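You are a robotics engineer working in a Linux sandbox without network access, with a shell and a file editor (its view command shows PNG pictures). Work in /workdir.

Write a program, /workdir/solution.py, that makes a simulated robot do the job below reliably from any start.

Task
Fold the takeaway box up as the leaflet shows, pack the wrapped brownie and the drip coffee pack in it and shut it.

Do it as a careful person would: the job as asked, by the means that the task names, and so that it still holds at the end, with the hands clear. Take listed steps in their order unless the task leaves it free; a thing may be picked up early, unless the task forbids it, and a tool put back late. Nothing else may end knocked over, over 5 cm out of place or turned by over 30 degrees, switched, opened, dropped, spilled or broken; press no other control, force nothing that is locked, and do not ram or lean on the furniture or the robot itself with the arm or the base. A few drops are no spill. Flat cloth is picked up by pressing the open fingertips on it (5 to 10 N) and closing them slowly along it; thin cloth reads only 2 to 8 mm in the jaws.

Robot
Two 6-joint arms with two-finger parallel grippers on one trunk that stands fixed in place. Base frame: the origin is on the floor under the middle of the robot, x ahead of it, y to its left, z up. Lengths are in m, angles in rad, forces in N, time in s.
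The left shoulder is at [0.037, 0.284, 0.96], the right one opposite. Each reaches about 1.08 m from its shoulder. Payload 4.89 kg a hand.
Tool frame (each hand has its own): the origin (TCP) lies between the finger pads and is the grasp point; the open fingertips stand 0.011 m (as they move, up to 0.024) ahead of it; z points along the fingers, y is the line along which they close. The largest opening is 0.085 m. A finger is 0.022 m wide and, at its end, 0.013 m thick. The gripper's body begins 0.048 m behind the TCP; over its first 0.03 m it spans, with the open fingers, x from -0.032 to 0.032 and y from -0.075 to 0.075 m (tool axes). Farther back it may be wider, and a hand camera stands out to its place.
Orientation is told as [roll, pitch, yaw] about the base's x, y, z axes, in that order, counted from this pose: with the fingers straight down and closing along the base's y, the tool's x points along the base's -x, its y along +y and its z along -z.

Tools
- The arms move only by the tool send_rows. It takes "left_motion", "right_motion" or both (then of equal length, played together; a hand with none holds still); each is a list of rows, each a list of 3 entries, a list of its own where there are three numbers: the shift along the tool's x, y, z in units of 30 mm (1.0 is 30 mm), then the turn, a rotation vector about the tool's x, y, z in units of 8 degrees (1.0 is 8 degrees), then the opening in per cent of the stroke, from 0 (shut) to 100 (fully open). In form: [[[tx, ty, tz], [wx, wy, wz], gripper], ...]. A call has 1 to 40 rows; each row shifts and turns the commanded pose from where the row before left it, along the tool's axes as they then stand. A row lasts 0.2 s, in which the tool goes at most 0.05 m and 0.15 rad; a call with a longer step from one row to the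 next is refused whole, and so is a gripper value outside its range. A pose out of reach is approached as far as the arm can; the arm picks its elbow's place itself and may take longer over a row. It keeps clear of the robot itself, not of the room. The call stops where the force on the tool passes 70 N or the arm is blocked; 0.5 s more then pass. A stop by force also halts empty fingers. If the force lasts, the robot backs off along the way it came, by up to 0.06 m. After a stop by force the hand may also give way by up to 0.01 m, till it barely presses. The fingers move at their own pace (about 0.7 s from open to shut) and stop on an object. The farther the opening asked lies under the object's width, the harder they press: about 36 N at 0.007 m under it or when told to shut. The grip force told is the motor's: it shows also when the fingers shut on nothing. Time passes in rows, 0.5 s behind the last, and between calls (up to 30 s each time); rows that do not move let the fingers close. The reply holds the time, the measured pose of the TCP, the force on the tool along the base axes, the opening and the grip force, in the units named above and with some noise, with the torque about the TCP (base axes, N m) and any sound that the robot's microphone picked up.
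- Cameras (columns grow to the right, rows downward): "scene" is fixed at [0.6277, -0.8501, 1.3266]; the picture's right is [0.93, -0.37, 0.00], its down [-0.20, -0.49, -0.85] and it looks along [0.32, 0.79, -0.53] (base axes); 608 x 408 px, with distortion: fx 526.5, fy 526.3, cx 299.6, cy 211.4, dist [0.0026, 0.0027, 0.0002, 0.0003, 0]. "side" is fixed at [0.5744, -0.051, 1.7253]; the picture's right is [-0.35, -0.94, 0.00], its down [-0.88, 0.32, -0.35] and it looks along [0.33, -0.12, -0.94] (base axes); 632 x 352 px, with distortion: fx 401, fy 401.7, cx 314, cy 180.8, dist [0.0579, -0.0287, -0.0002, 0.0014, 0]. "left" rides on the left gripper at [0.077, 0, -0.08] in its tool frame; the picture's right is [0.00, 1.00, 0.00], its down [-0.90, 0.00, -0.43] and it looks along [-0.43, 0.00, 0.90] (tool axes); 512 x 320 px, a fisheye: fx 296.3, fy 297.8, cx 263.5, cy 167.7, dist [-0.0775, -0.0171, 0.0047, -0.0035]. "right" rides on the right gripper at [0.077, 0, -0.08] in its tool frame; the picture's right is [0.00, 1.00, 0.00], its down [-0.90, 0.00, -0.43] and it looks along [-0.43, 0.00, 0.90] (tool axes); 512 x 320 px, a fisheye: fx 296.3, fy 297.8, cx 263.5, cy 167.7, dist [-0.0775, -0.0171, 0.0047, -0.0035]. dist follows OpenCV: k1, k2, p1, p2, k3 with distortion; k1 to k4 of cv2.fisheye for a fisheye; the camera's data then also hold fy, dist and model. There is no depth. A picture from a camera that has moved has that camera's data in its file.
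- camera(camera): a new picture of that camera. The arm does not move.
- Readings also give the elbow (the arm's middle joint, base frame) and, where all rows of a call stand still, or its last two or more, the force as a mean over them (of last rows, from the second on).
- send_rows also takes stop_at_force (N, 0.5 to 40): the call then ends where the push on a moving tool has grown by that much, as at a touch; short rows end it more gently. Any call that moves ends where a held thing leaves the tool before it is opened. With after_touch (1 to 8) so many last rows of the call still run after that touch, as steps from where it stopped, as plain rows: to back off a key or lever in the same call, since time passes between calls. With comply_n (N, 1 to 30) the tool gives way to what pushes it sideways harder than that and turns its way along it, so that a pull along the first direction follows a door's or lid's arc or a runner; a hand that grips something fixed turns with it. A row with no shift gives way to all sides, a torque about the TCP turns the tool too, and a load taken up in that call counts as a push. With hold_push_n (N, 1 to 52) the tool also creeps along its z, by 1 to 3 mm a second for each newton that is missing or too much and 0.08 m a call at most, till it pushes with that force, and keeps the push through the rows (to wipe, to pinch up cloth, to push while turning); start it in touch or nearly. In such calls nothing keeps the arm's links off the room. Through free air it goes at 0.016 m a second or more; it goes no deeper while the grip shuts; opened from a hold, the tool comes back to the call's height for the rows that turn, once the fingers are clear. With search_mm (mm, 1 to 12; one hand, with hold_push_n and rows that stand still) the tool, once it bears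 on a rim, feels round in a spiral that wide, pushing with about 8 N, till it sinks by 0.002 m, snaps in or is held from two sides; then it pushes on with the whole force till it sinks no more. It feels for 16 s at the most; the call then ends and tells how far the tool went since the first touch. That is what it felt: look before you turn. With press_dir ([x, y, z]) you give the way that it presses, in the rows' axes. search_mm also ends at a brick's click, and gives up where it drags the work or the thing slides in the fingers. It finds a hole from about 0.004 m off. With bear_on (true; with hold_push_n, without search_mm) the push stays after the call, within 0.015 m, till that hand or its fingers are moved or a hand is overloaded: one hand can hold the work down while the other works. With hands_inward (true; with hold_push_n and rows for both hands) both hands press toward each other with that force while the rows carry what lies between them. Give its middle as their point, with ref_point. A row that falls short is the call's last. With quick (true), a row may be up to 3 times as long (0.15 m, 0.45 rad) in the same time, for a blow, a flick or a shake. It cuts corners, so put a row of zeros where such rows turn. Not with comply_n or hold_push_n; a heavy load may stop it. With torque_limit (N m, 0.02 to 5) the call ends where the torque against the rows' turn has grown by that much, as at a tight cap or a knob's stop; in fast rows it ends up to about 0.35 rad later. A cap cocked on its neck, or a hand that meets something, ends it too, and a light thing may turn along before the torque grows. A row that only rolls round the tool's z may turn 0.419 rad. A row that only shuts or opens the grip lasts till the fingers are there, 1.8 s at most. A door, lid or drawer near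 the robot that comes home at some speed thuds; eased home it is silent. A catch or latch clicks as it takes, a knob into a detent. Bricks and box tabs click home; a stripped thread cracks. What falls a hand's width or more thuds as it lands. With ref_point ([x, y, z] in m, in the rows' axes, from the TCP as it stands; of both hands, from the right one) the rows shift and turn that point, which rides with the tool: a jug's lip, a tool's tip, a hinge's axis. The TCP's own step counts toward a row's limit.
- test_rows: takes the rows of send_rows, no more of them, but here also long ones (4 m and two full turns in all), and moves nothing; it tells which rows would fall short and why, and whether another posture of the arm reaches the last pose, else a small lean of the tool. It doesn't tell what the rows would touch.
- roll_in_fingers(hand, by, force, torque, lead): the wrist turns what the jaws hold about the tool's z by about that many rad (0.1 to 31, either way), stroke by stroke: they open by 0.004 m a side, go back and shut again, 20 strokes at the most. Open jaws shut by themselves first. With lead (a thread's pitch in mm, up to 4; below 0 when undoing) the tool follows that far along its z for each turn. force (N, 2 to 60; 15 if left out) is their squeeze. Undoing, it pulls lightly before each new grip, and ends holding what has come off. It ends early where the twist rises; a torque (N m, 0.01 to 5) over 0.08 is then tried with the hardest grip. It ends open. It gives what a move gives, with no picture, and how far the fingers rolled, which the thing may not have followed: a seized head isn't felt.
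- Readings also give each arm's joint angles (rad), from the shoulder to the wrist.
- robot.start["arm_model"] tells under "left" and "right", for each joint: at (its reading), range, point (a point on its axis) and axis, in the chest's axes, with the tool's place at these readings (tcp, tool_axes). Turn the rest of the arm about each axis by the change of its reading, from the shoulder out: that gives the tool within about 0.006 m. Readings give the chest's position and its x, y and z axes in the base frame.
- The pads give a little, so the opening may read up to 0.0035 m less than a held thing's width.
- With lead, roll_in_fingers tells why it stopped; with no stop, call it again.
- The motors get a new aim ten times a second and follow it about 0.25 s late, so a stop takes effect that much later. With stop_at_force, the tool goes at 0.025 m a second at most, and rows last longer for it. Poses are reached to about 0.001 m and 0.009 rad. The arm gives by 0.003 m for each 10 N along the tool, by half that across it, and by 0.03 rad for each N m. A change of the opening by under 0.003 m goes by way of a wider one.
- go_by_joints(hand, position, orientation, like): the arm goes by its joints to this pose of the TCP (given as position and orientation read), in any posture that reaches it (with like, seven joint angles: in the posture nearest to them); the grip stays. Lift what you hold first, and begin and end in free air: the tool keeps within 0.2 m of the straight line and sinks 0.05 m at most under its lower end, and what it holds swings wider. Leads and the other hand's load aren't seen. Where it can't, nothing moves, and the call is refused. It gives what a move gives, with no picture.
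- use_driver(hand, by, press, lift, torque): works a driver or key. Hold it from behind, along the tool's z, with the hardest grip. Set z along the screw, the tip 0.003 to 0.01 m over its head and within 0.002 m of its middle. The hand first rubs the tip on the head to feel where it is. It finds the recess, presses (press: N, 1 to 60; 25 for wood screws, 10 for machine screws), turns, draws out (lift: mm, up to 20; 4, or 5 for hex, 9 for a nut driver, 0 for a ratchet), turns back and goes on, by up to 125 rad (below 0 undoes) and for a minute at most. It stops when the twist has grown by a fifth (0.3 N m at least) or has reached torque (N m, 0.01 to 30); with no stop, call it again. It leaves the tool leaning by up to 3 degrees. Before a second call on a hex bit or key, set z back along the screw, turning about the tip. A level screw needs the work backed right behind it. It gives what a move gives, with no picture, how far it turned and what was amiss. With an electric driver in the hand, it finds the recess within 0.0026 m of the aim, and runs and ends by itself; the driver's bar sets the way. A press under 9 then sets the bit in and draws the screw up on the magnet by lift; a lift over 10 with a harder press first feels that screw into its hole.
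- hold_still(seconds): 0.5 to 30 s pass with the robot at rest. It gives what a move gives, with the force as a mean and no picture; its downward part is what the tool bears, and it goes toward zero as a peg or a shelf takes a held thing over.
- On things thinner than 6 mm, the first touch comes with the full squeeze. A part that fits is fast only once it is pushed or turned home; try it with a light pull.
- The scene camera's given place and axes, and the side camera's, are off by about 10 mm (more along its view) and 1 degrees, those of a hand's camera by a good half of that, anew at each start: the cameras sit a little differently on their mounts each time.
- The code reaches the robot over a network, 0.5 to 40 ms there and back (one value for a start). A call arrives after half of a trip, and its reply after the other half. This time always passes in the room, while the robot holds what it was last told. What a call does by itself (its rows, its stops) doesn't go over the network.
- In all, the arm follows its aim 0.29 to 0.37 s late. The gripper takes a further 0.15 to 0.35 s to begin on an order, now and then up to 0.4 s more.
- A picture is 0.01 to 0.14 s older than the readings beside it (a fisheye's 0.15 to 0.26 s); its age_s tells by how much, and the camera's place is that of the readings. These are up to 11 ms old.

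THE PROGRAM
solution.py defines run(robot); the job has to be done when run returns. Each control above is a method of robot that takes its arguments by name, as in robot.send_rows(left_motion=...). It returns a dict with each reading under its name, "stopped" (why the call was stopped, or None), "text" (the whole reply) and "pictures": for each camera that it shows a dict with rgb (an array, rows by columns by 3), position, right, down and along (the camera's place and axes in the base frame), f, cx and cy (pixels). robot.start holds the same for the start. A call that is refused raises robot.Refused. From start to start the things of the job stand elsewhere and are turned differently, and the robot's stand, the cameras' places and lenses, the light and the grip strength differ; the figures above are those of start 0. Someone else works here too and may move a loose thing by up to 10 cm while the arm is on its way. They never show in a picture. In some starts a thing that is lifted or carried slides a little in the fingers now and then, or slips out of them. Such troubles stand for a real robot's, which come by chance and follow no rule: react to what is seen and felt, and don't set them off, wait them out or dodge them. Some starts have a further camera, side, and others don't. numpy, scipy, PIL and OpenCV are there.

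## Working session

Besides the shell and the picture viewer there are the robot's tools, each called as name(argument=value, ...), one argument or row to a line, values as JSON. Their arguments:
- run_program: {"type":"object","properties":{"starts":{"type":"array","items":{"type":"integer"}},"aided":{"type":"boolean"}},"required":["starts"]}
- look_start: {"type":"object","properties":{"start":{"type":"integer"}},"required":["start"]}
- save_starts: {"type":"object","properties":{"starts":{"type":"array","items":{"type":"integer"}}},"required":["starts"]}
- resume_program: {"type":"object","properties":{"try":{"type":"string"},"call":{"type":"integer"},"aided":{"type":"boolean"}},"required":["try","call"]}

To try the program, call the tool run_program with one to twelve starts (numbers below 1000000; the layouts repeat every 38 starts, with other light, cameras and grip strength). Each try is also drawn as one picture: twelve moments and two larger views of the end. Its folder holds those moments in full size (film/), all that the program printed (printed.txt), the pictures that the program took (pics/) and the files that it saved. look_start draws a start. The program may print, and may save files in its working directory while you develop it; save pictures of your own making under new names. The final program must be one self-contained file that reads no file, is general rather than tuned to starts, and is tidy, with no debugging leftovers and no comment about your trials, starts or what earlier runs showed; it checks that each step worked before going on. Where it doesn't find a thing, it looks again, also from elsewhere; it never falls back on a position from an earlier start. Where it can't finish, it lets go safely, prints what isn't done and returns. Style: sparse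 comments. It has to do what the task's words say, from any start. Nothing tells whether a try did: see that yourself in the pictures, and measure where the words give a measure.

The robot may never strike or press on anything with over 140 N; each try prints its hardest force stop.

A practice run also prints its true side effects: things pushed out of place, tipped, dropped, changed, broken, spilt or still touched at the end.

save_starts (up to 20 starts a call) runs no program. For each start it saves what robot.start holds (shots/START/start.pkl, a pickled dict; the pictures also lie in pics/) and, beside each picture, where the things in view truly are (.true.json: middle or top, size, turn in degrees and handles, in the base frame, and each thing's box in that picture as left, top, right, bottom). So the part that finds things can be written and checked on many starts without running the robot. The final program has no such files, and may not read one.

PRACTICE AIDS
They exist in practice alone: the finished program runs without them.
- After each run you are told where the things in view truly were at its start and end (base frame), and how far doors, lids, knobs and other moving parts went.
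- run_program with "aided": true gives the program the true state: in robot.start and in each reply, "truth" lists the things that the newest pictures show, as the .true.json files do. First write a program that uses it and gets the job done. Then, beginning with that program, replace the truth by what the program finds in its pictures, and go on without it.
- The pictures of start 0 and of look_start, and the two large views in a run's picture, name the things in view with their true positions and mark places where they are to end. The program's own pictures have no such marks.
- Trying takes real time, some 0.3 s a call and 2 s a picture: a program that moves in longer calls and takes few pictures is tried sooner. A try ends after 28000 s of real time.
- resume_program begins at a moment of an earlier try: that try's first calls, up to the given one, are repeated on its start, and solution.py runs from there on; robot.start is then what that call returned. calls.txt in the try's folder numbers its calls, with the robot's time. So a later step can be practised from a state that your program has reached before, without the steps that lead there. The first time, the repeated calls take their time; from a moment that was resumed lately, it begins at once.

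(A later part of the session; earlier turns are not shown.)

```bash
cd /workdir; cat src/e_job.py src/f_steps.py
```

```text
CREASES = [key for key in PANELS if key != 'floor']
EDGE_MARGIN = 25
MOUNT_SPREADS = {(camera, i): spread for camera in HAND.values() for i, spread in enumerate((5, 5, 5, 0.6, 0.6, 0.6, 0.5))}
VIEWS = ((-100, 210, 250), (-150, 230, 330), (-20, 270, 300))


def table_edge(pictures, box):
    """A frame on the table's near edge, in front of the box, with its x pointing into the table."""
    grid = ground((box['x'], box['y']), 450, box['z'], 5)
    votes = vec(*[sample(picture.pale, picture.project(grid)) for picture in pictures])
    wood = cv2.morphologyEx(np.uint8((votes.min(0) < -0.5) & (votes.max(0) < 0.5)), cv2.MORPH_OPEN, np.ones((3, 3)))
    _, labels, stats, _ = cv2.connectedComponentsWithStats(wood)
    points = grid[labels == 1 + stats[1:, cv2.CC_STAT_AREA].argmax()] - placing(box)[1]
    gap, yaw = min((-(points @ heading(yaw)).min(), yaw) for yaw in range(-70, 71))
    return dict(zip('xyz', placing(box)[1] - gap * heading(yaw)), yaw=yaw)


class Job:
    """Keeps what is known of the box, the packs and the table, and the cameras' corrections."""

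    def __init__(self, robot):
        self.robot, self.arms = robot, Arms(robot)
        self.mounts, self.items, self.box, self.table = {}, {}, {}, {}
        self.level, self.locks = 0, {}

    def picture(self, camera, reply=None):
        data = (reply or self.robot.camera(camera=camera))['pictures'][camera]
        return Picture(camera, data, self.mounts, {s: self.arms.measured(s) for s in HAND})

    def settle(self, box):
        self.box = box
        self.arms.axes, self.arms.origin = placing(box | {'z': box['z'] + self.level})

    def find_blank(self, pictures, centre, heights):
        grids = [ground(centre, 560, z, 8) for z in heights]
        return search([(picture, picture.pale) for picture in pictures], box_shape, dict.fromkeys(CREASES, 0), grids, range(0, 360, 10))

    def strain(self, s, pose):
        pose = self.arms.world(pose)
        return strain(s, pose.p, pose.R[:, 2], self.table)

    def vantage(self, s, eye, target, spin=0):
        """The camera's pose, drawn toward the table's edge as far as the arm needs it."""
        inward = self.arms.axes.T @ heading(self.table['yaw'])
        poses = [camera_pose(eye - back * inward, target, spin, 85) for back in range(0, 241, 30)]
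        return min(poses, key=lambda pose: max(self.strain(s, pose), 0.3))

    def easiest(self, s, poses, *others):
        """The first of the poses that is within easy reach and clear of the other hand's poses."""
        def arm(s, pose):
            return s, self.arms.world(pose).p, self.arms.axes @ pose.R[:, 2]
        return min(poses, key=lambda pose: max(self.strain(s, pose) + max(
            crowding(arm(s, pose), arm(-s, other)) for other in (self.arms.aim(-s), *others)), 0.3))

    def view(self, s, eye=VIEWS[0]):
        yaw = self.table['yaw'] - self.box['yaw']
        spin = yaw if abs(yaw) > 55 else 0
        return self.easiest(s, [self.vantage(s, turn(Z, spin) @ ((vec(*eye) + shift) * (1, s, 1)), (30, 20 * s, 20), spin)
                                for shift in ((0, 0, 0), (0, 40, 0), (60, 30, 0), (0, 80, 0), (90, 70, 0))])

    def park(self, s, *others):
        spin = self.table['yaw'] - self.box['yaw']
        poses = [Pose(turn(Z, spin) @ (u, v * s, 180), lean(spin=spin), 85) for v in (270, 340, 420) for u in (-90, 0, 90)]
        self.arms.go(s, self.easiest(s, poses, *others))

    def stereo(self, eye, target, spin=0):
        """Pictures from both hands, mirrored but for the spin."""
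        shift = spin / 2 * V
        self.arms.move({s: [self.vantage(s, vec(*eye) * (1, s, 1) + shift - 110 * heading(spin),
                                         vec(*target) * (1, s, 1) + shift, spin)] for s in HAND}, wait=2)
        return [self.picture(camera) for camera in HAND.values()]

    def survey(self):
        """Finds the blank and the table's edge, and calibrates the hands' cameras on the blank."""
        arms, start = self.arms, self.robot.start
        pictures = [self.picture(camera, start) for camera in start['pictures']]
        for attempt in range(4):
            score, box = self.find_blank(pictures, (750, 0), range(600, 901, 20))
            if score > 0.6:
                self.table = table_edge(pictures, box)
                arms.axes, arms.origin = placing(self.table)[0], placing(box)[1] + 68 * heading(box['yaw'])
                pictures = self.stereo((-80, 200, 330), (-10, 110, 0))
                for spin in (55, -55):
                    pictures += self.stereo((-30, 115, 250), (-20, 100, 0), spin)
                pictures += self.stereo((-60, 210, 250), (-40, 20, 0))
                box = self.find_blank(pictures, arms.origin, box['z'] + np.arange(-30, 31, 10))[1]
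                box, shares = refine(pictures, box_shape, box, {'x': 20, 'y': 20, 'z': 20, 'yaw': 8} | MOUNT_SPREADS, (25, 16, 10, 6, 4, 3))
                if min(shares) > 0.55:
                    self.mounts = {key: box.pop(key) for key in MOUNT_SPREADS}
                    self.table = table_edge(pictures, box)
                    self.settle(box | {'yaw': wrap(box['yaw'])})
                    for name in SIZES:
                        self.spot(name, pictures, arms.origin, 560)
                    return
            arms.axes, arms.origin = np.eye(3), np.zeros(3)
            arms.move({s: [Pose(vec(480, 200 * s - 80, 1000), lean(-20, spin=30 * (attempt - 1)), 85)] for s in HAND}, wait=2)
            pictures = [self.picture(camera) for camera in start['pictures']]
        raise Failed('the blank was not found')

    def fit_box(self, pictures, box, doubtful):
        for key in doubtful:
            box = scan(pictures, box_shape, box, {key: [box[key], *range(-60 if key == 'lid' or 'ear' in key else 0, 125, 6)]}, 4)
        spreads = {'x': 6, 'y': 6, 'yaw': 3} | {key: 8 for key in CREASES if box[key]}
        box, shares = refine(pictures, box_shape, box, spreads)
        return min(shares), box

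    def refind_box(self, pictures, box):
        for step, count in ((15, 8), (5, 2)):
            box = scan(pictures, box_shape, box, {key: box[key] + step * np.arange(-count, count + 1) for key in 'xy'})
            box = scan(pictures, box_shape, box, {'yaw': box['yaw'] + step / 3 * np.arange(-count, count + 1)})
        return box

    def look(self, s, expected=None):
        """Measures the box's place and creases with a free hand; expected holds the creases just worked on."""
        expected, pictures = expected or {}, []
        for eye in VIEWS:
            self.arms.go(s, self.view(s, eye), wait=2)
            pictures.append(self.picture(HAND[s]))
            guess = self.box | expected
            share, box = self.fit_box(pictures, guess, expected)
            if share < 0.55:
                share, box = max((share, box), self.fit_box(pictures, self.refind_box(pictures, guess), expected), key=lambda fit: fit[0])
            if share > 0.45:
                self.settle(self.box | {key: box[key] for key in ('x', 'y', 'yaw', *expected)})
                for name in self.items:
                    self.spot(name, pictures, placing(self.items[name])[1], 170)
                return box
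        raise Failed('the box was not recognised')

    def confirm(self, s, folds):
        """Checks that each crease rests within its tolerance of the angle expected."""
        box = self.look(s, {key: angle for key, (angle, _) in folds.items()})
        if any(abs(box[key] - angle) > tolerance for key, (angle, tolerance) in folds.items()):
            raise Failed('a fold does not stand as it should')

    def spot(self, name, pictures, centre, radius):
        """Looks for a pack on the board and notes its place if it is seen."""
        layers = []
        for picture in pictures:
            green = np.clip((picture.green / picture.red - 1) / 0.05, -1, 1) * (1 if name == 'coffee' else -1)
            layers.append((picture, np.minimum(picture.pale, green) * picture.known * (1 - picture.outline(box_shape(self.box)))))
        z = self.box['z']
        score, item = search(layers, item_shape, {'size': SIZES[name]}, [ground(centre, radius, z + 11, 4)], range(0, 180, 10))
        if score < 0.45:
            return False
        item, shares = refine(pictures, item_shape, item | {'z': z}, {'x': 10, 'y': 10, 'yaw': 10}, (10, 6, 4, 3))
        if max(shares) > 0.45:
            self.items[name] = item
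        return max(shares) > 0.45

    def seek(self, s, name):
        """Finds a pack from above where it was last seen, else anywhere around the box."""
        arms = self.arms
        places = [arms.axes.T @ (placing(self.items[name])[1] - arms.origin)] if name in self.items else []
        for place in places + [vec(170, 240 * s, 0), vec(30, 300 * s, 0)]:
            arms.go(s, self.vantage(s, place + (-170, 0, 270), place), wait=2)
            if self.spot(name, [self.picture(HAND[s])], arms.origin + arms.axes @ place, 300):
                return True
        return False

    def free(self, s):
        if self.arms.bearing[s]:
            self.arms.let_go(s)
            self.look(s)

    def withdraw(self):
        """Lets go with both hands, the holding one last, and takes them away from the box."""
        arms = self.arms
        for s in sorted(HAND, key=arms.bearing.get):
            arms.anchor(s)
            with suppress(Failed, self.robot.Refused):
                if self.box and arms.pose(s).height() < 140:
                    arms.let_go(s)
                    arms.go(s, arms.aim(s).shift(v=60 * s, z=max(150 - arms.aim(s).height(), 0)))
                if self.box:
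                    self.park(s)
            arms.bearing[s] = False

    def pinch(self, s, low, high, what, gap=0):
        if not low < self.arms.grip(s, gap) < high:
            raise Failed(what + ' was missed')

    def hold(self, s, hold):
        """Holds the box with one hand and checks that with the other."""
        arms = self.arms
        if arms.bearing[s]:
            if np.linalg.norm((arms.pose(s).p - hold.pose.p)[:2]) < 6 and arms.gripping(s) == hold.pinch:
                return
            arms.let_go(s)
        self.free(-s)
        (self.take_wall if hold.pinch else self.press)(s, hold)

    def press(self, s, hold):
        arms, pose = self.arms, hold.pose
        via = [pose.shift(*shift) for shift in hold.via]
        for _ in range(4):
            far = np.linalg.norm(arms.aim(s).p - pose.p) > 130
            arms.arrive(s, *[pose.shift(z=90)] * int(far), *via, pose.shift(z=8), pose)
            touched = arms.touch(s, pose.height() - 16)
            error = arms.pose(s).height() - pose.height() + 9.2
            if touched and abs(error) < 4:
                arms.bear(s, hold.force)
                arms.relax(s, hold.force)
                self.look(-s)
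                if np.linalg.norm((arms.pose(s).p - pose.p)[:2]) < 4:
                    self.level += error * (pose.height() < 20)
                    return self.settle(self.box)
            arms.lift(s, 70)
            self.look(-s)
        raise Failed('the box could not be held down')

    def take_wall(self, s, hold):
        arms = self.arms
        arms.arrive(s, hold.pose.back(110), hold.pose.back(60))
        if not arms.go(s, hold.pose, step=5, stop_at_force=6):
            raise Failed('the side wall was missed')
        self.pinch(s, 7.5, 12, 'the side wall')
        arms.bear(s, hold.force, 3)
        self.look(-s)


def lift_edge(arms, s, edge, inward, force, angles):
    """Lifts a flat panel by the friction of a fingertip's side pressed against its cut edge."""
    def go(a, press, step):
        arms.go(s, edge(a, press).shift(z=-0.8), step=step)
        return -arms.force(s) @ inward

    start = edge(0, -9).shift(z=6)
    arms.go(s, start.shift(z=110), start.shift(z=30))
    for _ in range(4):
        arms.arrive(s, start.shift(z=15), start)
        press, push = -1.5, go(0, -6, 5)
        while push < force - 1.5 and press < 14:
            press += 2.5
            push = go(0, press, 3)
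        for a in (3, 8, 14, 20):
            press += np.clip((force - push) / 3, -1.5, 1.5)
            push = go(a, press, 8)
            if push < 2.5:
                break
        else:
            arms.go(s, *[edge(a, np.interp(a, (20, 60), (press, 3))) for a in angles], step=8)
            return
        arms.go(s, edge(a, -14))
    raise Failed('a panel could not be lifted')


def lift_lid(job, s):
    arms = job.arms
    if job.box['back'] + job.box['lid'] > 45:
        return

    def edge(a, press):
        return wing_edge(s, 0, a, press)

    def under(back, lid, press=0):
        return wing_edge(s, back, lid, press, 35, 12, 95)

    lift_edge(arms, s, edge, -U, 12, range(25, 51, 5))
    arms.go(s, edge(40, 4), edge(30, 4), edge(25, 4).shift(u=14), under(0, 20, -12))
    arms.go(s, under(0, 20, 4), step=4)
    arms.go(s, *[under(*k, 3) for k in ((3, 28), (10, 35), (20, 42), (30, 48), (40, 53), (50, 58), (65, 65))], step=8)
    arms.go(s, under(50, 55), under(35, 40), under(30, 30).shift(15, -40, 15), under(30, 30).shift(15, -70, 60))


def raise_back(job, s):
    arms = job.arms
    back, slope = job.box['back'], job.box['back'] + job.box['lid']
    ready = lid_pinch(back, slope, 85, 0)
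    arms.arrive(s, ready.shift(-20, -130, 20), ready.shift(v=-90))
    arms.go(s, ready, step=15)
    job.pinch(s, 1.5, 6, 'the lid')
    arms.go(s, *[lid_pinch(*k) for k in ((40, 70), (60, 80), (90, 88), (105, 85), (120, 80), (138, 75), (148, 72)) if k[0] > back], step=10)
    arms.go(s, *[lid_pinch(back, 72) for back in (156, 162, 168)], step=5)
    arms.dwell()
    arms.go(s, *[lid_pinch(*k) for k in ((150, 68), (135, 66), (120, 62), (100, 58), (75, 48))], step=10)
    free = lid_pinch(75, 48, 70, 0)
    arms.go(s, free, wait=3)
    arms.go(s, free.shift(-10, -90, 10), free.shift(-30, -130, 50))


def raise_front(job, s):
    arms = job.arms
    arms.go(s, front_edge(0).shift(-10, -90, 120))
    if job.box['front'] < 35:
        lift_edge(arms, s, front_edge, U, 11, (25, 33, 40))
        arms.go(s, front_edge(30, 4), front_edge(20, 4).shift(u=-12), front_edge(15, -10, 20, 7))
        arms.go(s, *[front_edge(*k, 7) for k in ((15, 3, 20), (22, 3, 28), (30, 2, 36), (38, 2, 45))], step=5)
    else:
        arms.go(s, front_face(s, 35).shift(-20, 0, 60), front_face(s, 35).shift(u=-20))
    arms.go(s, *[front_face(s, a) for a in range(45, 151, 15)], step=10)
    arms.go(s, front_face(s, 160), front_face(s, 170), step=5)
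    arms.dwell()
    arms.go(s, *[front_face(s, a) for a in (160, 140, 120, 100, 80, 70)], step=10)
    arms.go(s, front_face(s, 70).shift(-20, -70, 40))


def fold_ear(job, k, s):
    arms = job.arms

    def face(a):
        return ear_face(k, s, a, np.interp(a, (100, 160), (90, 87)))

    start = face(-50).shift(u=9 * k)
    arms.go(s, start.shift(v=60 * s, z=60), start.shift(v=50 * s, z=35), start.shift(v=35 * s, z=6))
    arms.go(s, start)
    for part in ((-50, -38, -25, -12, 0), (15, 30, 45, 60), (75, 88), (105,), (120, 135, 150, 154)):
        arms.go(s, *map(face, part), step=8)
    arms.dwell()
    arms.go(s, *map(face, (135, 110, 90, 75)), face(75).shift(v=55 * s, z=30), step=12)


def fold_ears(job, s):
    for k in (-1, 1):
        fold_ear(job, k, s)


def square_walls(job, s):
    def under(back, lid, press=0):
        return wing_edge(s, back, lid, press, 35, 16)

    arms, start = job.arms, front_face(s, 60, 25)
    arms.go(s, start.shift(-10, 110 * s, 60), start.shift(-10, 110 * s, 30), start.shift(u=-10), start, front_face(s, 74, 25))
    arms.go(s, front_face(s, 84, 25), front_face(s, 97, 25), step=3, stop_at_force=4)
    arms.go(s, front_face(s, 75, 25), step=6)
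    arms.go(s, start.shift(-10, 110 * s, 60), under(78, -45, -20).shift(v=70 * s), under(78, -45, -20))
    arms.go(s, under(78, -45), under(92, -45), under(92, -25), step=6)
    arms.go(s, under(88, -45, -10), under(88, -45, -15).shift(v=70 * s), step=12)


def raise_side(job, s):
    arms = job.arms
    if job.box['outer', s] + job.box['inner', s] < 25:
        lift_edge(arms, s, lambda a, press: side_edge(s, a, press), -s * V, 12, (25, 33, 40, 48, 54))
        arms.go(s, side_edge(s, 40, 1), side_edge(s, 25, -4))
    else:
        arms.go(s, side_flat(s, 0, 16).shift(v=10 * s, z=130))
    arms.go(s, side_flat(s, 0, 16).shift(v=10 * s))
    arms.go(s, *[side_flat(s, *k) for k in ((0, 16), (2, 22), (8, 28), (18, 34), (30, 40), (48, 42), (60, 42), (75, 40), (92, 38))], step=8)
    arms.dwell()
    arms.go(s, side_flat(s, 70, 30), side_flat(s, 50, 20), side_flat(s, 45, 15).shift(v=25 * s), side_flat(s, 45, 15).shift(v=45 * s, z=60))


def lock_side(job, s):
    arms = job.arms
    clicks = job.locks.setdefault(s, arms.clicks)
    start = side_face(s, 40, 0, 10, 8, 66, 0)
    arms.go(s, start.shift(v=70 * s, z=70), start.shift(v=70 * s, z=45), start.shift(v=30 * s, z=-5))

    def roll(*stages):
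        arms.go(s, *[side_face(s, *k) for k in stages], step=6)

    roll((40, 0, 15, 8, 66, 0), (52, 0, 20, 8, 66, 0), (62, 0, 20, 8, 60, 0))
    roll((72, 0, 20, 8, 52, 0), (82, 0, 20, 8, 44, 0), (88, 1, 22, 8, 38, 0))
    roll((88, 1, 22, 8, 38, 48), (88, 1, 22, 8, 38, 48))
    roll((90, 35, 28, 8, 36, 48), (90, 65, 30, 9, 30, 48))
    roll((90, 95, 32, 10, 20, 48), (90, 108, 36, 11, 16, 48))
    arms.dwell(5)
    roll((90, 88, 48, 20, 16, 48), (90, 80, 58, 32, 14, 48))
    for k in ((38, 25, 7), (28, 16, 2), (20, 11, 0)):
        arms.go(s, side_pinch(s, *k), step=5, wait=3)
    arms.go(s, side_pinch(s, 0, 11, 0), step=5)
    arms.grip(s, 0)
    for _ in range(4):
        if arms.gap(s) > 11.5:
            arms.go(s, side_pinch(s, 0, 12, 7).shift(v=2 * s), side_pinch(s, 0, 13, 7).shift(v=2 * s), step=2, wait=2)
        if arms.gap(s) > 11.5:
            arms.go(s, side_pinch(s, 0, 11, 0), step=2, wait=2)
    job.pinch(s, 7.5, 14, 'the doubled side wall')
    while arms.clicks == clicks and arms.force(s)[2] < 50 and arms.pose(s).height() > 4:
        arms.go(s, arms.aim(s).shift(z=-4), step=2)
    arms.go(s, arms.pose(s).opened(0), step=5)
    arms.grip(s, 30, 3)
    arms.go(s, arms.aim(s).shift(z=75))
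    if arms.clicks == clicks:
        raise Failed('the side wall did not click home')


def fold_flap(job, s):
    arms = job.arms
    ready = flap_pinch(s, job.box['back'] + job.box['lid'], job.box['flap'], 70)
    arms.go(s, ready.shift(-30, 110 * s, 20), ready.shift(v=60 * s))
    arms.go(s, ready, step=12)
    job.pinch(s, 1.5, 6, 'the flap')
    arms.go(s, *[flap_pinch(s, 47, a) for a in range(10, 101, 10) if a > job.box['flap']], step=10)
    arms.dwell(5)
    arms.go(s, flap_pinch(s, 47, 85), flap_pinch(s, 47, 70), flap_pinch(s, 42, 55))
    arms.grip(s, 45, 3)
    arms.go(s, arms.aim(s).shift(v=75 * s))


def fold_wing(job, s):
    arms = job.arms
    if job.box['wing', s] < 35:
        ready = wing_pinch(s, job.box['back'] + job.box['lid'], job.box['wing', s], 55)
        arms.go(s, ready.shift(-30, 100 * s, 20), ready.shift(v=55 * s))
        arms.go(s, ready, step=12)
        job.pinch(s, 1.5, 6, 'the wing')
        arms.go(s, *[wing_pinch(s, 44, a) for a in range(10, 91, 10)], step=10)
        arms.dwell(4)
        arms.go(s, *[wing_pinch(s, 44, a) for a in (78, 64, 51)])
        arms.grip(s, 36, 3)
        arms.go(s, arms.aim(s).back(45), wing_pinch(s, 44, 30, 45).back(50).shift(v=15 * s))
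    arms.go(s, wing_face(s, 44, 28).back(30))
    arms.go(s, *[wing_face(s, 44, a) for a in (33, 48, 62, 75, 90, 105, 120)], step=8)
    arms.go(s, *[wing_face(s, 44, a, None) for a in (135, 147, 160)], step=5, wait=3)
    arms.dwell()
    arms.go(s, wing_face(s, 34, 160, None), step=5)
    arms.go(s, wing_face(s, 40, 135), wing_face(s, 42, 110), wing_face(s, 42, 80), wing_face(s, 42, 80).back(50), step=8)


def swing_lid(job, s):
    arms, start = job.arms, lid_back(s, 34).shift(u=12)
    arms.go(s, start.shift(-40, 150 * s, 60), start.shift(v=110 * s, z=20), start)
    arms.go(s, *[lid_back(s, a) for a in (40, 52, 65, 78, 91, 105, 120, 135, 150, 160, 168)], step=10)
    arms.dwell()
    arms.go(s, lid_back(s, 150), lid_back(s, 130), lid_back(s, 120).shift(z=25), step=10)


def tuck_flap(job, s):
    arms, slope = job.arms, job.box['back'] + job.box['lid']
    u, _, z = LID_HINGE + LID * way(slope) + FLAP * way(slope + job.box['flap'])
    start = flap_tip(s, u - 14, z - 15, 24)
    arms.arrive(s, start.shift(-25, 80 * s, 60), start.shift(-20, 0, 40), start)
    arms.go(s, *[flap_tip(s, u + a * (-38 - u), z - 15 + b * (79 - z), tilt)
                 for a, b, tilt in ((0, 0, 24), (0.27, 0.48, 20), (0.62, 0.83, 12), (1, 1, 2))], step=5)
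    arms.bear(s, 15)
    arms.lift(-s)
    arms.go(-s, lid_top(-s, 10, 125).shift(v=-55 * s), lid_top(-s, 10, 125))
    arms.go(-s, *[lid_top(-s, *k) for k in ((10, 100), (8, 90), (6, 82), (4, 76))], step=4)
    arms.lift(s, 8)
    arms.go(s, arms.aim(s).shift(-25, 0, 4), arms.aim(s).shift(-25, 90 * s, 50))
    arms.go(-s, *[lid_top(-s, *k) for k in ((0, 70), (-3, 66), (-6, 63), (-8, 60), (-8, 58))], step=4)
    arms.dwell()
    arms.lift(-s, 25)
    arms.go(-s, hold_rim(-s).pose.shift(v=-30 * s, z=42))


def square_box(job, s):
    arms = job.arms
    arms.go(s, back_face(s, 70).shift(v=60 * s, z=70), back_face(s, 70).shift(z=30), back_face(s, 70))
    for u in (54, 49, 46, 44.5, 43):
        arms.go(s, back_face(s, u), step=4)
        if arms.force(s)[0] > 4.5:
            break
    arms.dwell(4)
    arms.go(s, back_face(s, 62), step=5)
    arms.go(s, back_face(s, 62).shift(z=60))
    arms.lift(-s)
    job.park(-s)
```

```bash
cd /workdir; cat src/g_run.py; echo ------------PACKS; cat /tmp/packs.py; cp /tmp/packs.py dev/packs_old.py; echo -------------OLD; grep -n "def hardship" -A95 dev/src_070/e_job.py
```

```text
ANY = 180


class Step(NamedTuple):
    """s is the working hand, folds maps creases to their angle and tolerance afterwards,
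    hold is the other hand's pose, and poses are those that are hardest to reach."""
    words: str
    action: object
    s: int
    folds: dict = {}
    hold: Pose = None
    poses: tuple = ()


def both(*key, angle, tolerance):
    return {(*key, s): (angle, tolerance) for s in HAND}


def ear_step(s):
    starts = [ear_face(k, s, -50).shift(9 * k, v * s, z) for k in (1, -1) for v, z in ((60, 60), (35, 0))]
    return Step(f'fold the {HAND[s]} ears', fold_ears, s, {('ear', k, s): (90, 25) for k in (1, -1)},
                hold_side(-s), (*starts, hold_side(s).shift(z=95)))


def side_steps(s, hold):
    return (Step(f'raise the {HAND[s]} side', raise_side, s, {('outer', s): (50, 18), ('top', s): (5, 40), ('inner', s): (20, 40)},
                 hold, (side_flat(s, 92, 38), side_edge(s, 0).shift(z=120))),
            Step(f'lock the {HAND[s]} side', lock_side, s, {('outer', s): (90, 10), ('top', s): (85, ANY), ('inner', s): (95, ANY)},
                 hold, (side_face(s, 40, 0, 10, 8, 66, 0).shift(v=70 * s, z=70), side_pinch(s, 28, 16, 2))))


def wing_step(s):
    return Step(f'fold the {HAND[s]} wing', fold_wing, s, {'lid': (-52, 25), ('wing', s): (95, 15)},
                wall_grip(-s), (wing_face(s, 44, 28).back(30), wing_pinch(s, 44, 90), wing_pinch(s, 44, 0).shift(-30, 100 * s, 20)))


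STEPS = (
    Step('find the blank', lambda job, s: job.survey(), RIGHT),
    Step('hold the blank', hold_blank, RIGHT),
    Step('lift the lid', lift_lid, RIGHT, {'back': (22, 20), 'lid': (40, 18)},
         HOLD_FRONT, (wing_edge(RIGHT, 0, 0, -9).shift(z=30), wing_edge(RIGHT, 30, 30, 0, 35).shift(15, -70, 60))),
    Step('raise the back wall', raise_back, RIGHT, {'back': (80, 18), 'lid': (-40, 25)} | both('ear', 1, angle=-35, tolerance=ANY),
         HOLD_FRONT, (lid_pinch(20, 60).shift(-20, -130, 20), lid_pinch(75, 48), lid_pinch(75, 48).shift(-10, -90, 10))),
    Step('raise the front wall', raise_front, RIGHT, {'front': (88, 16)} | both('ear', -1, angle=-35, tolerance=ANY),
         HOLD_REAR, (front_edge(0).shift(z=30), front_edge(40))),
    ear_step(RIGHT), ear_step(LEFT),
    Step('square the walls', square_walls, LEFT, {'front': (90, 10), 'back': (90, 10)}, hold_side(RIGHT),
         (*[wing_edge(LEFT, 78, -45, -20, 35, 16).shift(v=v) for v in (0, 70)],
          front_face(LEFT, 60, 25).shift(u=-10), front_face(LEFT, 60, 25).shift(-10, 110, 60))),
    *side_steps(LEFT, hold_side(RIGHT)), *side_steps(RIGHT, wall_grip(LEFT)),
    Step('fold the flap', fold_flap, RIGHT, {'lid': (-48, 25), 'flap': (56, 20)}, wall_grip(LEFT), (flap_pinch(RIGHT, 47, 0).shift(v=-60),)),
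    wing_step(RIGHT), wing_step(LEFT),
    Step('free the tray', free_tray, LEFT, {}, wall_top(RIGHT),
         (*[lid_back(LEFT, 34).shift(12, v, 20) for v in (0, 110)], flap_tip(LEFT, -50, 90, 24), back_face(LEFT, 70).shift(z=50))),
    Step('pack the coffee', lambda job, s: pack(job, 'coffee'), RIGHT),
    Step('pack the brownie', lambda job, s: pack(job, 'brownie'), LEFT),
    Step('swing the lid over', swing_lid, LEFT, {'lid': (48, 25)}),
    Step('tuck the flap in', tuck_flap, LEFT, {'back': (86, 10), 'lid': (94, 12), 'flap': (85, 15)} | both('wing', angle=93, tolerance=15)),
    Step('square the box', square_box, LEFT, {'back': (90, 5), 'lid': (90, 7), 'flap': (88, 15)}))


def do_step(job, index, again):
    step = STEPS[index]
    if again and job.box:
        job.look(step.s, {key: job.box[key] for key in step.folds})
    if step.poses and any(job.arms.bearing.values()):
        job.station([later for later in STEPS[index:] if later.poses])
    step.action(job, step.s)
    if step.folds:
        job.confirm(step.s, step.folds)


def attempt(job, index):
    for count in range(4):
        try:
            do_step(job, index, count > 0)
            return True
        except (Failed, job.robot.Refused) as trouble:
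            print(f'While trying to {STEPS[index].words}: {trouble}')
            job.withdraw()
    return False


def run(robot):
    job = Job(robot)
    for index in range(len(STEPS)):
        if not attempt(job, index):
            print('Not done: ' + ', '.join(step.words for step in STEPS[index:]))
            return
    job.withdraw()
    print('The box is folded, packed and shut.')
------------PACKS
def free_tray(job, s):
    job.free(-s)
    for s in HAND:
        job.park(s, wall_top(-s).shift(z=90))


def on_board(job, name):
    """A pack's middle and the direction of its length, in the box's frame."""
    item, arms = job.items[name], job.arms
    return arms.axes.T @ (placing(item)[1] - arms.origin), item['yaw'] - job.box['yaw']


def pack_corners(name, middle, yaw):
    return middle + item_shape({'x': 0, 'y': 0, 'z': 0, 'yaw': yaw, 'size': SIZES[name]})[0]


def in_way(name, middle, yaw, margin=0):
    """Whether a pack lies where the hands work low over the board."""
    corners = pack_corners(name, middle, yaw)[:4]
    rim = np.linspace(corners, np.roll(corners, 1, axis=0), 5).reshape(-1, 3)
    return any(((rim[:, 0] > near - margin) & (rim[:, 0] < far + margin) & (np.abs(rim[:, 1]) < width + margin)).any()
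               for near, far, width in ((-115, 115, 240), (-20, 20, 305), (0, 240, 140)))


def best_grip(job, s, name, middle, yaw):
    """The easier grip of a pack's two ends, with its strain."""
    shoulder = job.arms.axes.T @ (SHOULDER * (1, s, 1) - job.arms.origin)
    grips = [item_grip(name, middle, along) for along in (heading(yaw), -heading(yaw)) if along @ unit(middle - shoulder) > -0.3]
    return min(((job.strain(s, grip.shift(z=45)) + 0.1 * np.linalg.norm(grip.p - shoulder) / 50, grip) for grip in grips), key=lambda pair: pair[0])


def best_shove(job, s, name, fault):
    """The start and end of a push along the board after which fault(middle, yaw) is least."""
    (middle, yaw), (axes, origin), options = on_board(job, name), placing(job.table), []
    for bearing, distance in product(range(0, 360, 20), (30, 55, 80, 110)):
        push, goal = heading(bearing), middle + distance * heading(bearing)
        depth, across, _ = ((job.arms.origin + pack_corners(name, goal, yaw) @ job.arms.axes.T - origin) @ axes).T
        cost = fault(goal, yaw) + distance / 100 + max(30 - depth.min(), depth.max() - 415, np.abs(across).max() - 365, 0) / 5
        rear = ((pack_corners(name, middle, yaw) - middle) @ push).min()
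        for tilt in (0, 20, 40):
            R = lean(-tilt, spin=0)
            start = tip_at(middle + (rear - 21 - tilt / 4) * push, turn(Z, wrap(bearing, 180)) @ R, 30).at_height(5)
            end = start.shift(*(distance + 10) * push)
            crowding = max(190 - abs(start.p[1]), 0) / 10 * (start.p[0] < 200)
            options.append((cost + crowding + tilt / 100 + job.strain(s, start.shift(z=45)) + job.strain(s, end), start, end))
    return min(options, key=lambda option: option[0])[1:]


def approach(job, s, name, plan):
    """Hovers over the first pose of plan() until the pack is seen to lie as planned, then returns the plan."""
    arms = job.arms
    for _ in range(6):
        before, pose = placing(job.items[name])[1], plan()[0]
        arms.arrive(s, *[pose.shift(z=100)] * int(np.linalg.norm(arms.aim(s).p - pose.p) > 90), pose.shift(z=40), wait=1)
        if job.spot(name, [job.picture(HAND[s])], before, 160):
            if np.linalg.norm(placing(job.items[name])[1] - before) < 12:
                return plan()
        else:
            arms.go(s, pose.shift(z=100))
            if not job.seek(s, name):
                break
    raise Failed(f'the {name} was not found')


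def shove(job, s, name, fault):
    arms = job.arms
    start, end = approach(job, s, name, lambda: best_shove(job, s, name, fault))
    arms.go(s, start.shift(z=40))
    arms.go(s, start.shift(z=22))
    if not arms.touch(s, 5):
        arms.go(s, end, step=5, stop_at_force=6)
    arms.go(s, arms.aim(s).shift(*6 * unit(start.p - end.p)), arms.aim(s).shift(z=100))
    job.seek(s, name)


def clear_way(job, s):
    for name in list(job.items):
        for _ in range(3):
            middle, yaw = on_board(job, name)
            if middle[1] * s > 0 and in_way(name, middle, yaw):
                shove(job, s, name, lambda middle, yaw: 5 * in_way(name, middle, yaw, 15))


def item_grip(name, middle, along):
    """The hand leans back along the pack, so that the pack's far end hangs low under an upright hand."""
    tilt = GRIP_TILTS[name]
    R = frame(along * sin(tilt) - Z * cos(tilt), np.cross(Z, along))
    return tip_at(middle - along * (SIZES[name][0] / 2 - 22), R, 47).at_height(2).opened(75)


def item_place(s, z, gap):
    return tip_at((0, 14 * s, z), lean(spin=-90 * s), 47).opened(gap)


def packed(job, s, name):
    """Whether the pack's colour shows on the box's floor."""
    arms = job.arms
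    arms.go(s, item_place(s, 143, 30), wait=2)
    picture = job.picture(HAND[s])
    job.park(s, wall_top(-s).shift(z=90))
    floor = arms.origin + vec(*product(range(-36, 37, 2), range(-70, 71, 2), [25])) @ arms.axes.T
    hue = sample(picture.green / picture.red, picture.project(floor)[None])
    return np.mean(hue > 1.15 if name == 'coffee' else hue < 0.88 * min(np.median(hue), 1)) > 0.05


def pick(job, name):
    """Returns the hand that has the pack."""
    arms = job.arms
    s = LEFT if on_board(job, name)[0][1] > 0 else RIGHT
    job.seek(s, name)
    for _ in range(3):
        if job.strain(s, best_grip(job, s, name, *on_board(job, name))[1]) > 1:
            shove(job, s, name, lambda middle, yaw: 3 * job.strain(s, best_grip(job, s, name, middle, yaw)[1]))
    grip, = approach(job, s, name, lambda: best_grip(job, s, name, *on_board(job, name))[1:])
    arms.go(s, grip.shift(z=25))
    if arms.go(s, grip, step=5, stop_at_force=4) or arms.pose(s).height() < 6:
        arms.grip(s, SIZES[name][1] - 5, 5)
    if not arms.gripping(s):
        raise Failed(f'the {name} was missed')
    del job.items[name]
    return s


def pack(job, name):
    arms = job.arms
    if name not in job.items:
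        if packed(job, LEFT, name):
            return
        if not any(job.seek(s, name) for s in HAND):
            raise Failed(f'the {name} was not found')
    s = pick(job, name)
    held, arms.carrying = arms.aim(s), True
    over = item_place(s, 125, held.gap)
    beside = over.shift(v=140 * s)
    half_way = Pose((held.p + beside.p) / 2 * (1, 1, 0) + 105 * Z, lean(), held.gap)
    arms.arrive(s, held.shift(z=35), half_way, beside, over, item_place(s, 85, held.gap), step=25)
    if not arms.go(s, item_place(s, 47, held.gap), step=4, stop_at_force=2.5) and arms.pose(s).height() > 70:
        arms.go(s, over, beside, half_way, held.shift(z=35), step=25)
        raise Failed(f'the {name} did not go into the box')
    arms.carrying = False
    arms.grip(s, SIZES[name][1] + 4, 5)
    arms.go(s, arms.aim(s).shift(z=6), step=6)
    arms.grip(s, 30)
    if not packed(job, s, name):
        raise Failed(f'the {name} is not in the box')
    job.look(s)
    job.park(s, wall_top(-s).shift(z=90))


-------------OLD
204:    def hardship(self, step, places):
205-        """How hard the step's poses are for the arms with the box at each place (x, y, yaw)."""
206-        turns = Rotation.from_rotvec(np.outer(places[:, 2], Z), degrees=True).as_matrix()
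207-        centres = places * (1, 1, 0) + self.box['z'] * Z
208-        hold, *works = [(s, centres + turns @ pose.p, turns @ pose.R[:, 2])
209-                        for s, pose in ((-step.s, step.hold), *[(step.s, pose) for pose in step.poses])]
210-        return np.max([strain(*work, self.table) + crowding(work, hold) for work in works], axis=0) + strain(*hold, self.table)
211-
212-    def best_place(self, steps):
213-        """A place for the box, near its present one, that suits the first of the steps and if it can the others."""
214-        axes, origin = placing(self.table)
215-        now = vec(self.box['x'], self.box['y'], self.box['yaw'])
216-        places = vec(now, *[(*(origin + axes @ (depth, across, 0))[:2], self.table['yaw'] + yaw) for depth, across, yaw
217-                            in product(range(70, 155, 12), range(-160, 161, 20), range(-50, 41, 6))])
218-        yaws = places[:, 2] - self.table['yaw']
219-        margins = (places[:, :2] - origin[:2]) @ axes[:2, 0] - 44 * cos(yaws) - 88 * np.abs(sin(yaws))
220-        cost = np.maximum(EDGE_MARGIN - margins, 0) + np.maximum(np.abs(yaws) - 55, 0) + self.hardship(steps[0], places)
221-        if cost[0] > 0.8:
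222-            cost += np.linalg.norm((places - now) / (200, 100, 50), axis=1)
223-            cost += sum(np.minimum(self.hardship(step, places), 2) * 0.4 for step in steps[1:5])
224-            now = places[cost.argmin()]
225-        return dict(zip(('x', 'y', 'yaw'), now))
226-
227-    def slide(self, s, goal, force):
228-        """Drags the box along the board with the hand that holds it."""
229-        arms, box = self.arms, self.box
230-        grip, path = arms.aim(s), []
231-        change = {key: goal[key] - box[key] for key in goal}
232-        count = int(np.ceil(np.linalg.norm(vec(*change.values()) / (6, 6, 3))))
233-        for share in np.linspace(0, 1, count + 1)[1:]:
234-            axes, origin = placing(box | {key: box[key] + share * change[key] for key in goal})
235-            path.append(arms.local(Pose(origin + axes @ grip.p, axes @ grip.R, grip.gap)))
236-        arms.push(s, path, min(force, 20), wait=2, bear_on=True)
237-        self.settle(box | goal)
238-        arms.bear(s, force, 4)
239-        arms.relax(s, force)
240-
241-    def station(self, steps):
242-        """Drags the held box to where the next steps are within reach."""
243-        for _ in range(3):
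244-            (s, force, pose), goal = self.held, self.best_place(steps)
245-            if np.linalg.norm([goal[key] - self.box[key] for key in goal]) < 7:
246-                return
247-            self.slide(s, goal, force)
248-            self.look(-s)
249-            if pose:
250-                self.hold(s, pose, force)
251-
252-    def pinch(self, s, low, high, what):
253-        if not low < self.arms.grip(s, 0) < high:
254-            raise Failed(what + ' was missed')
255-
256-
```

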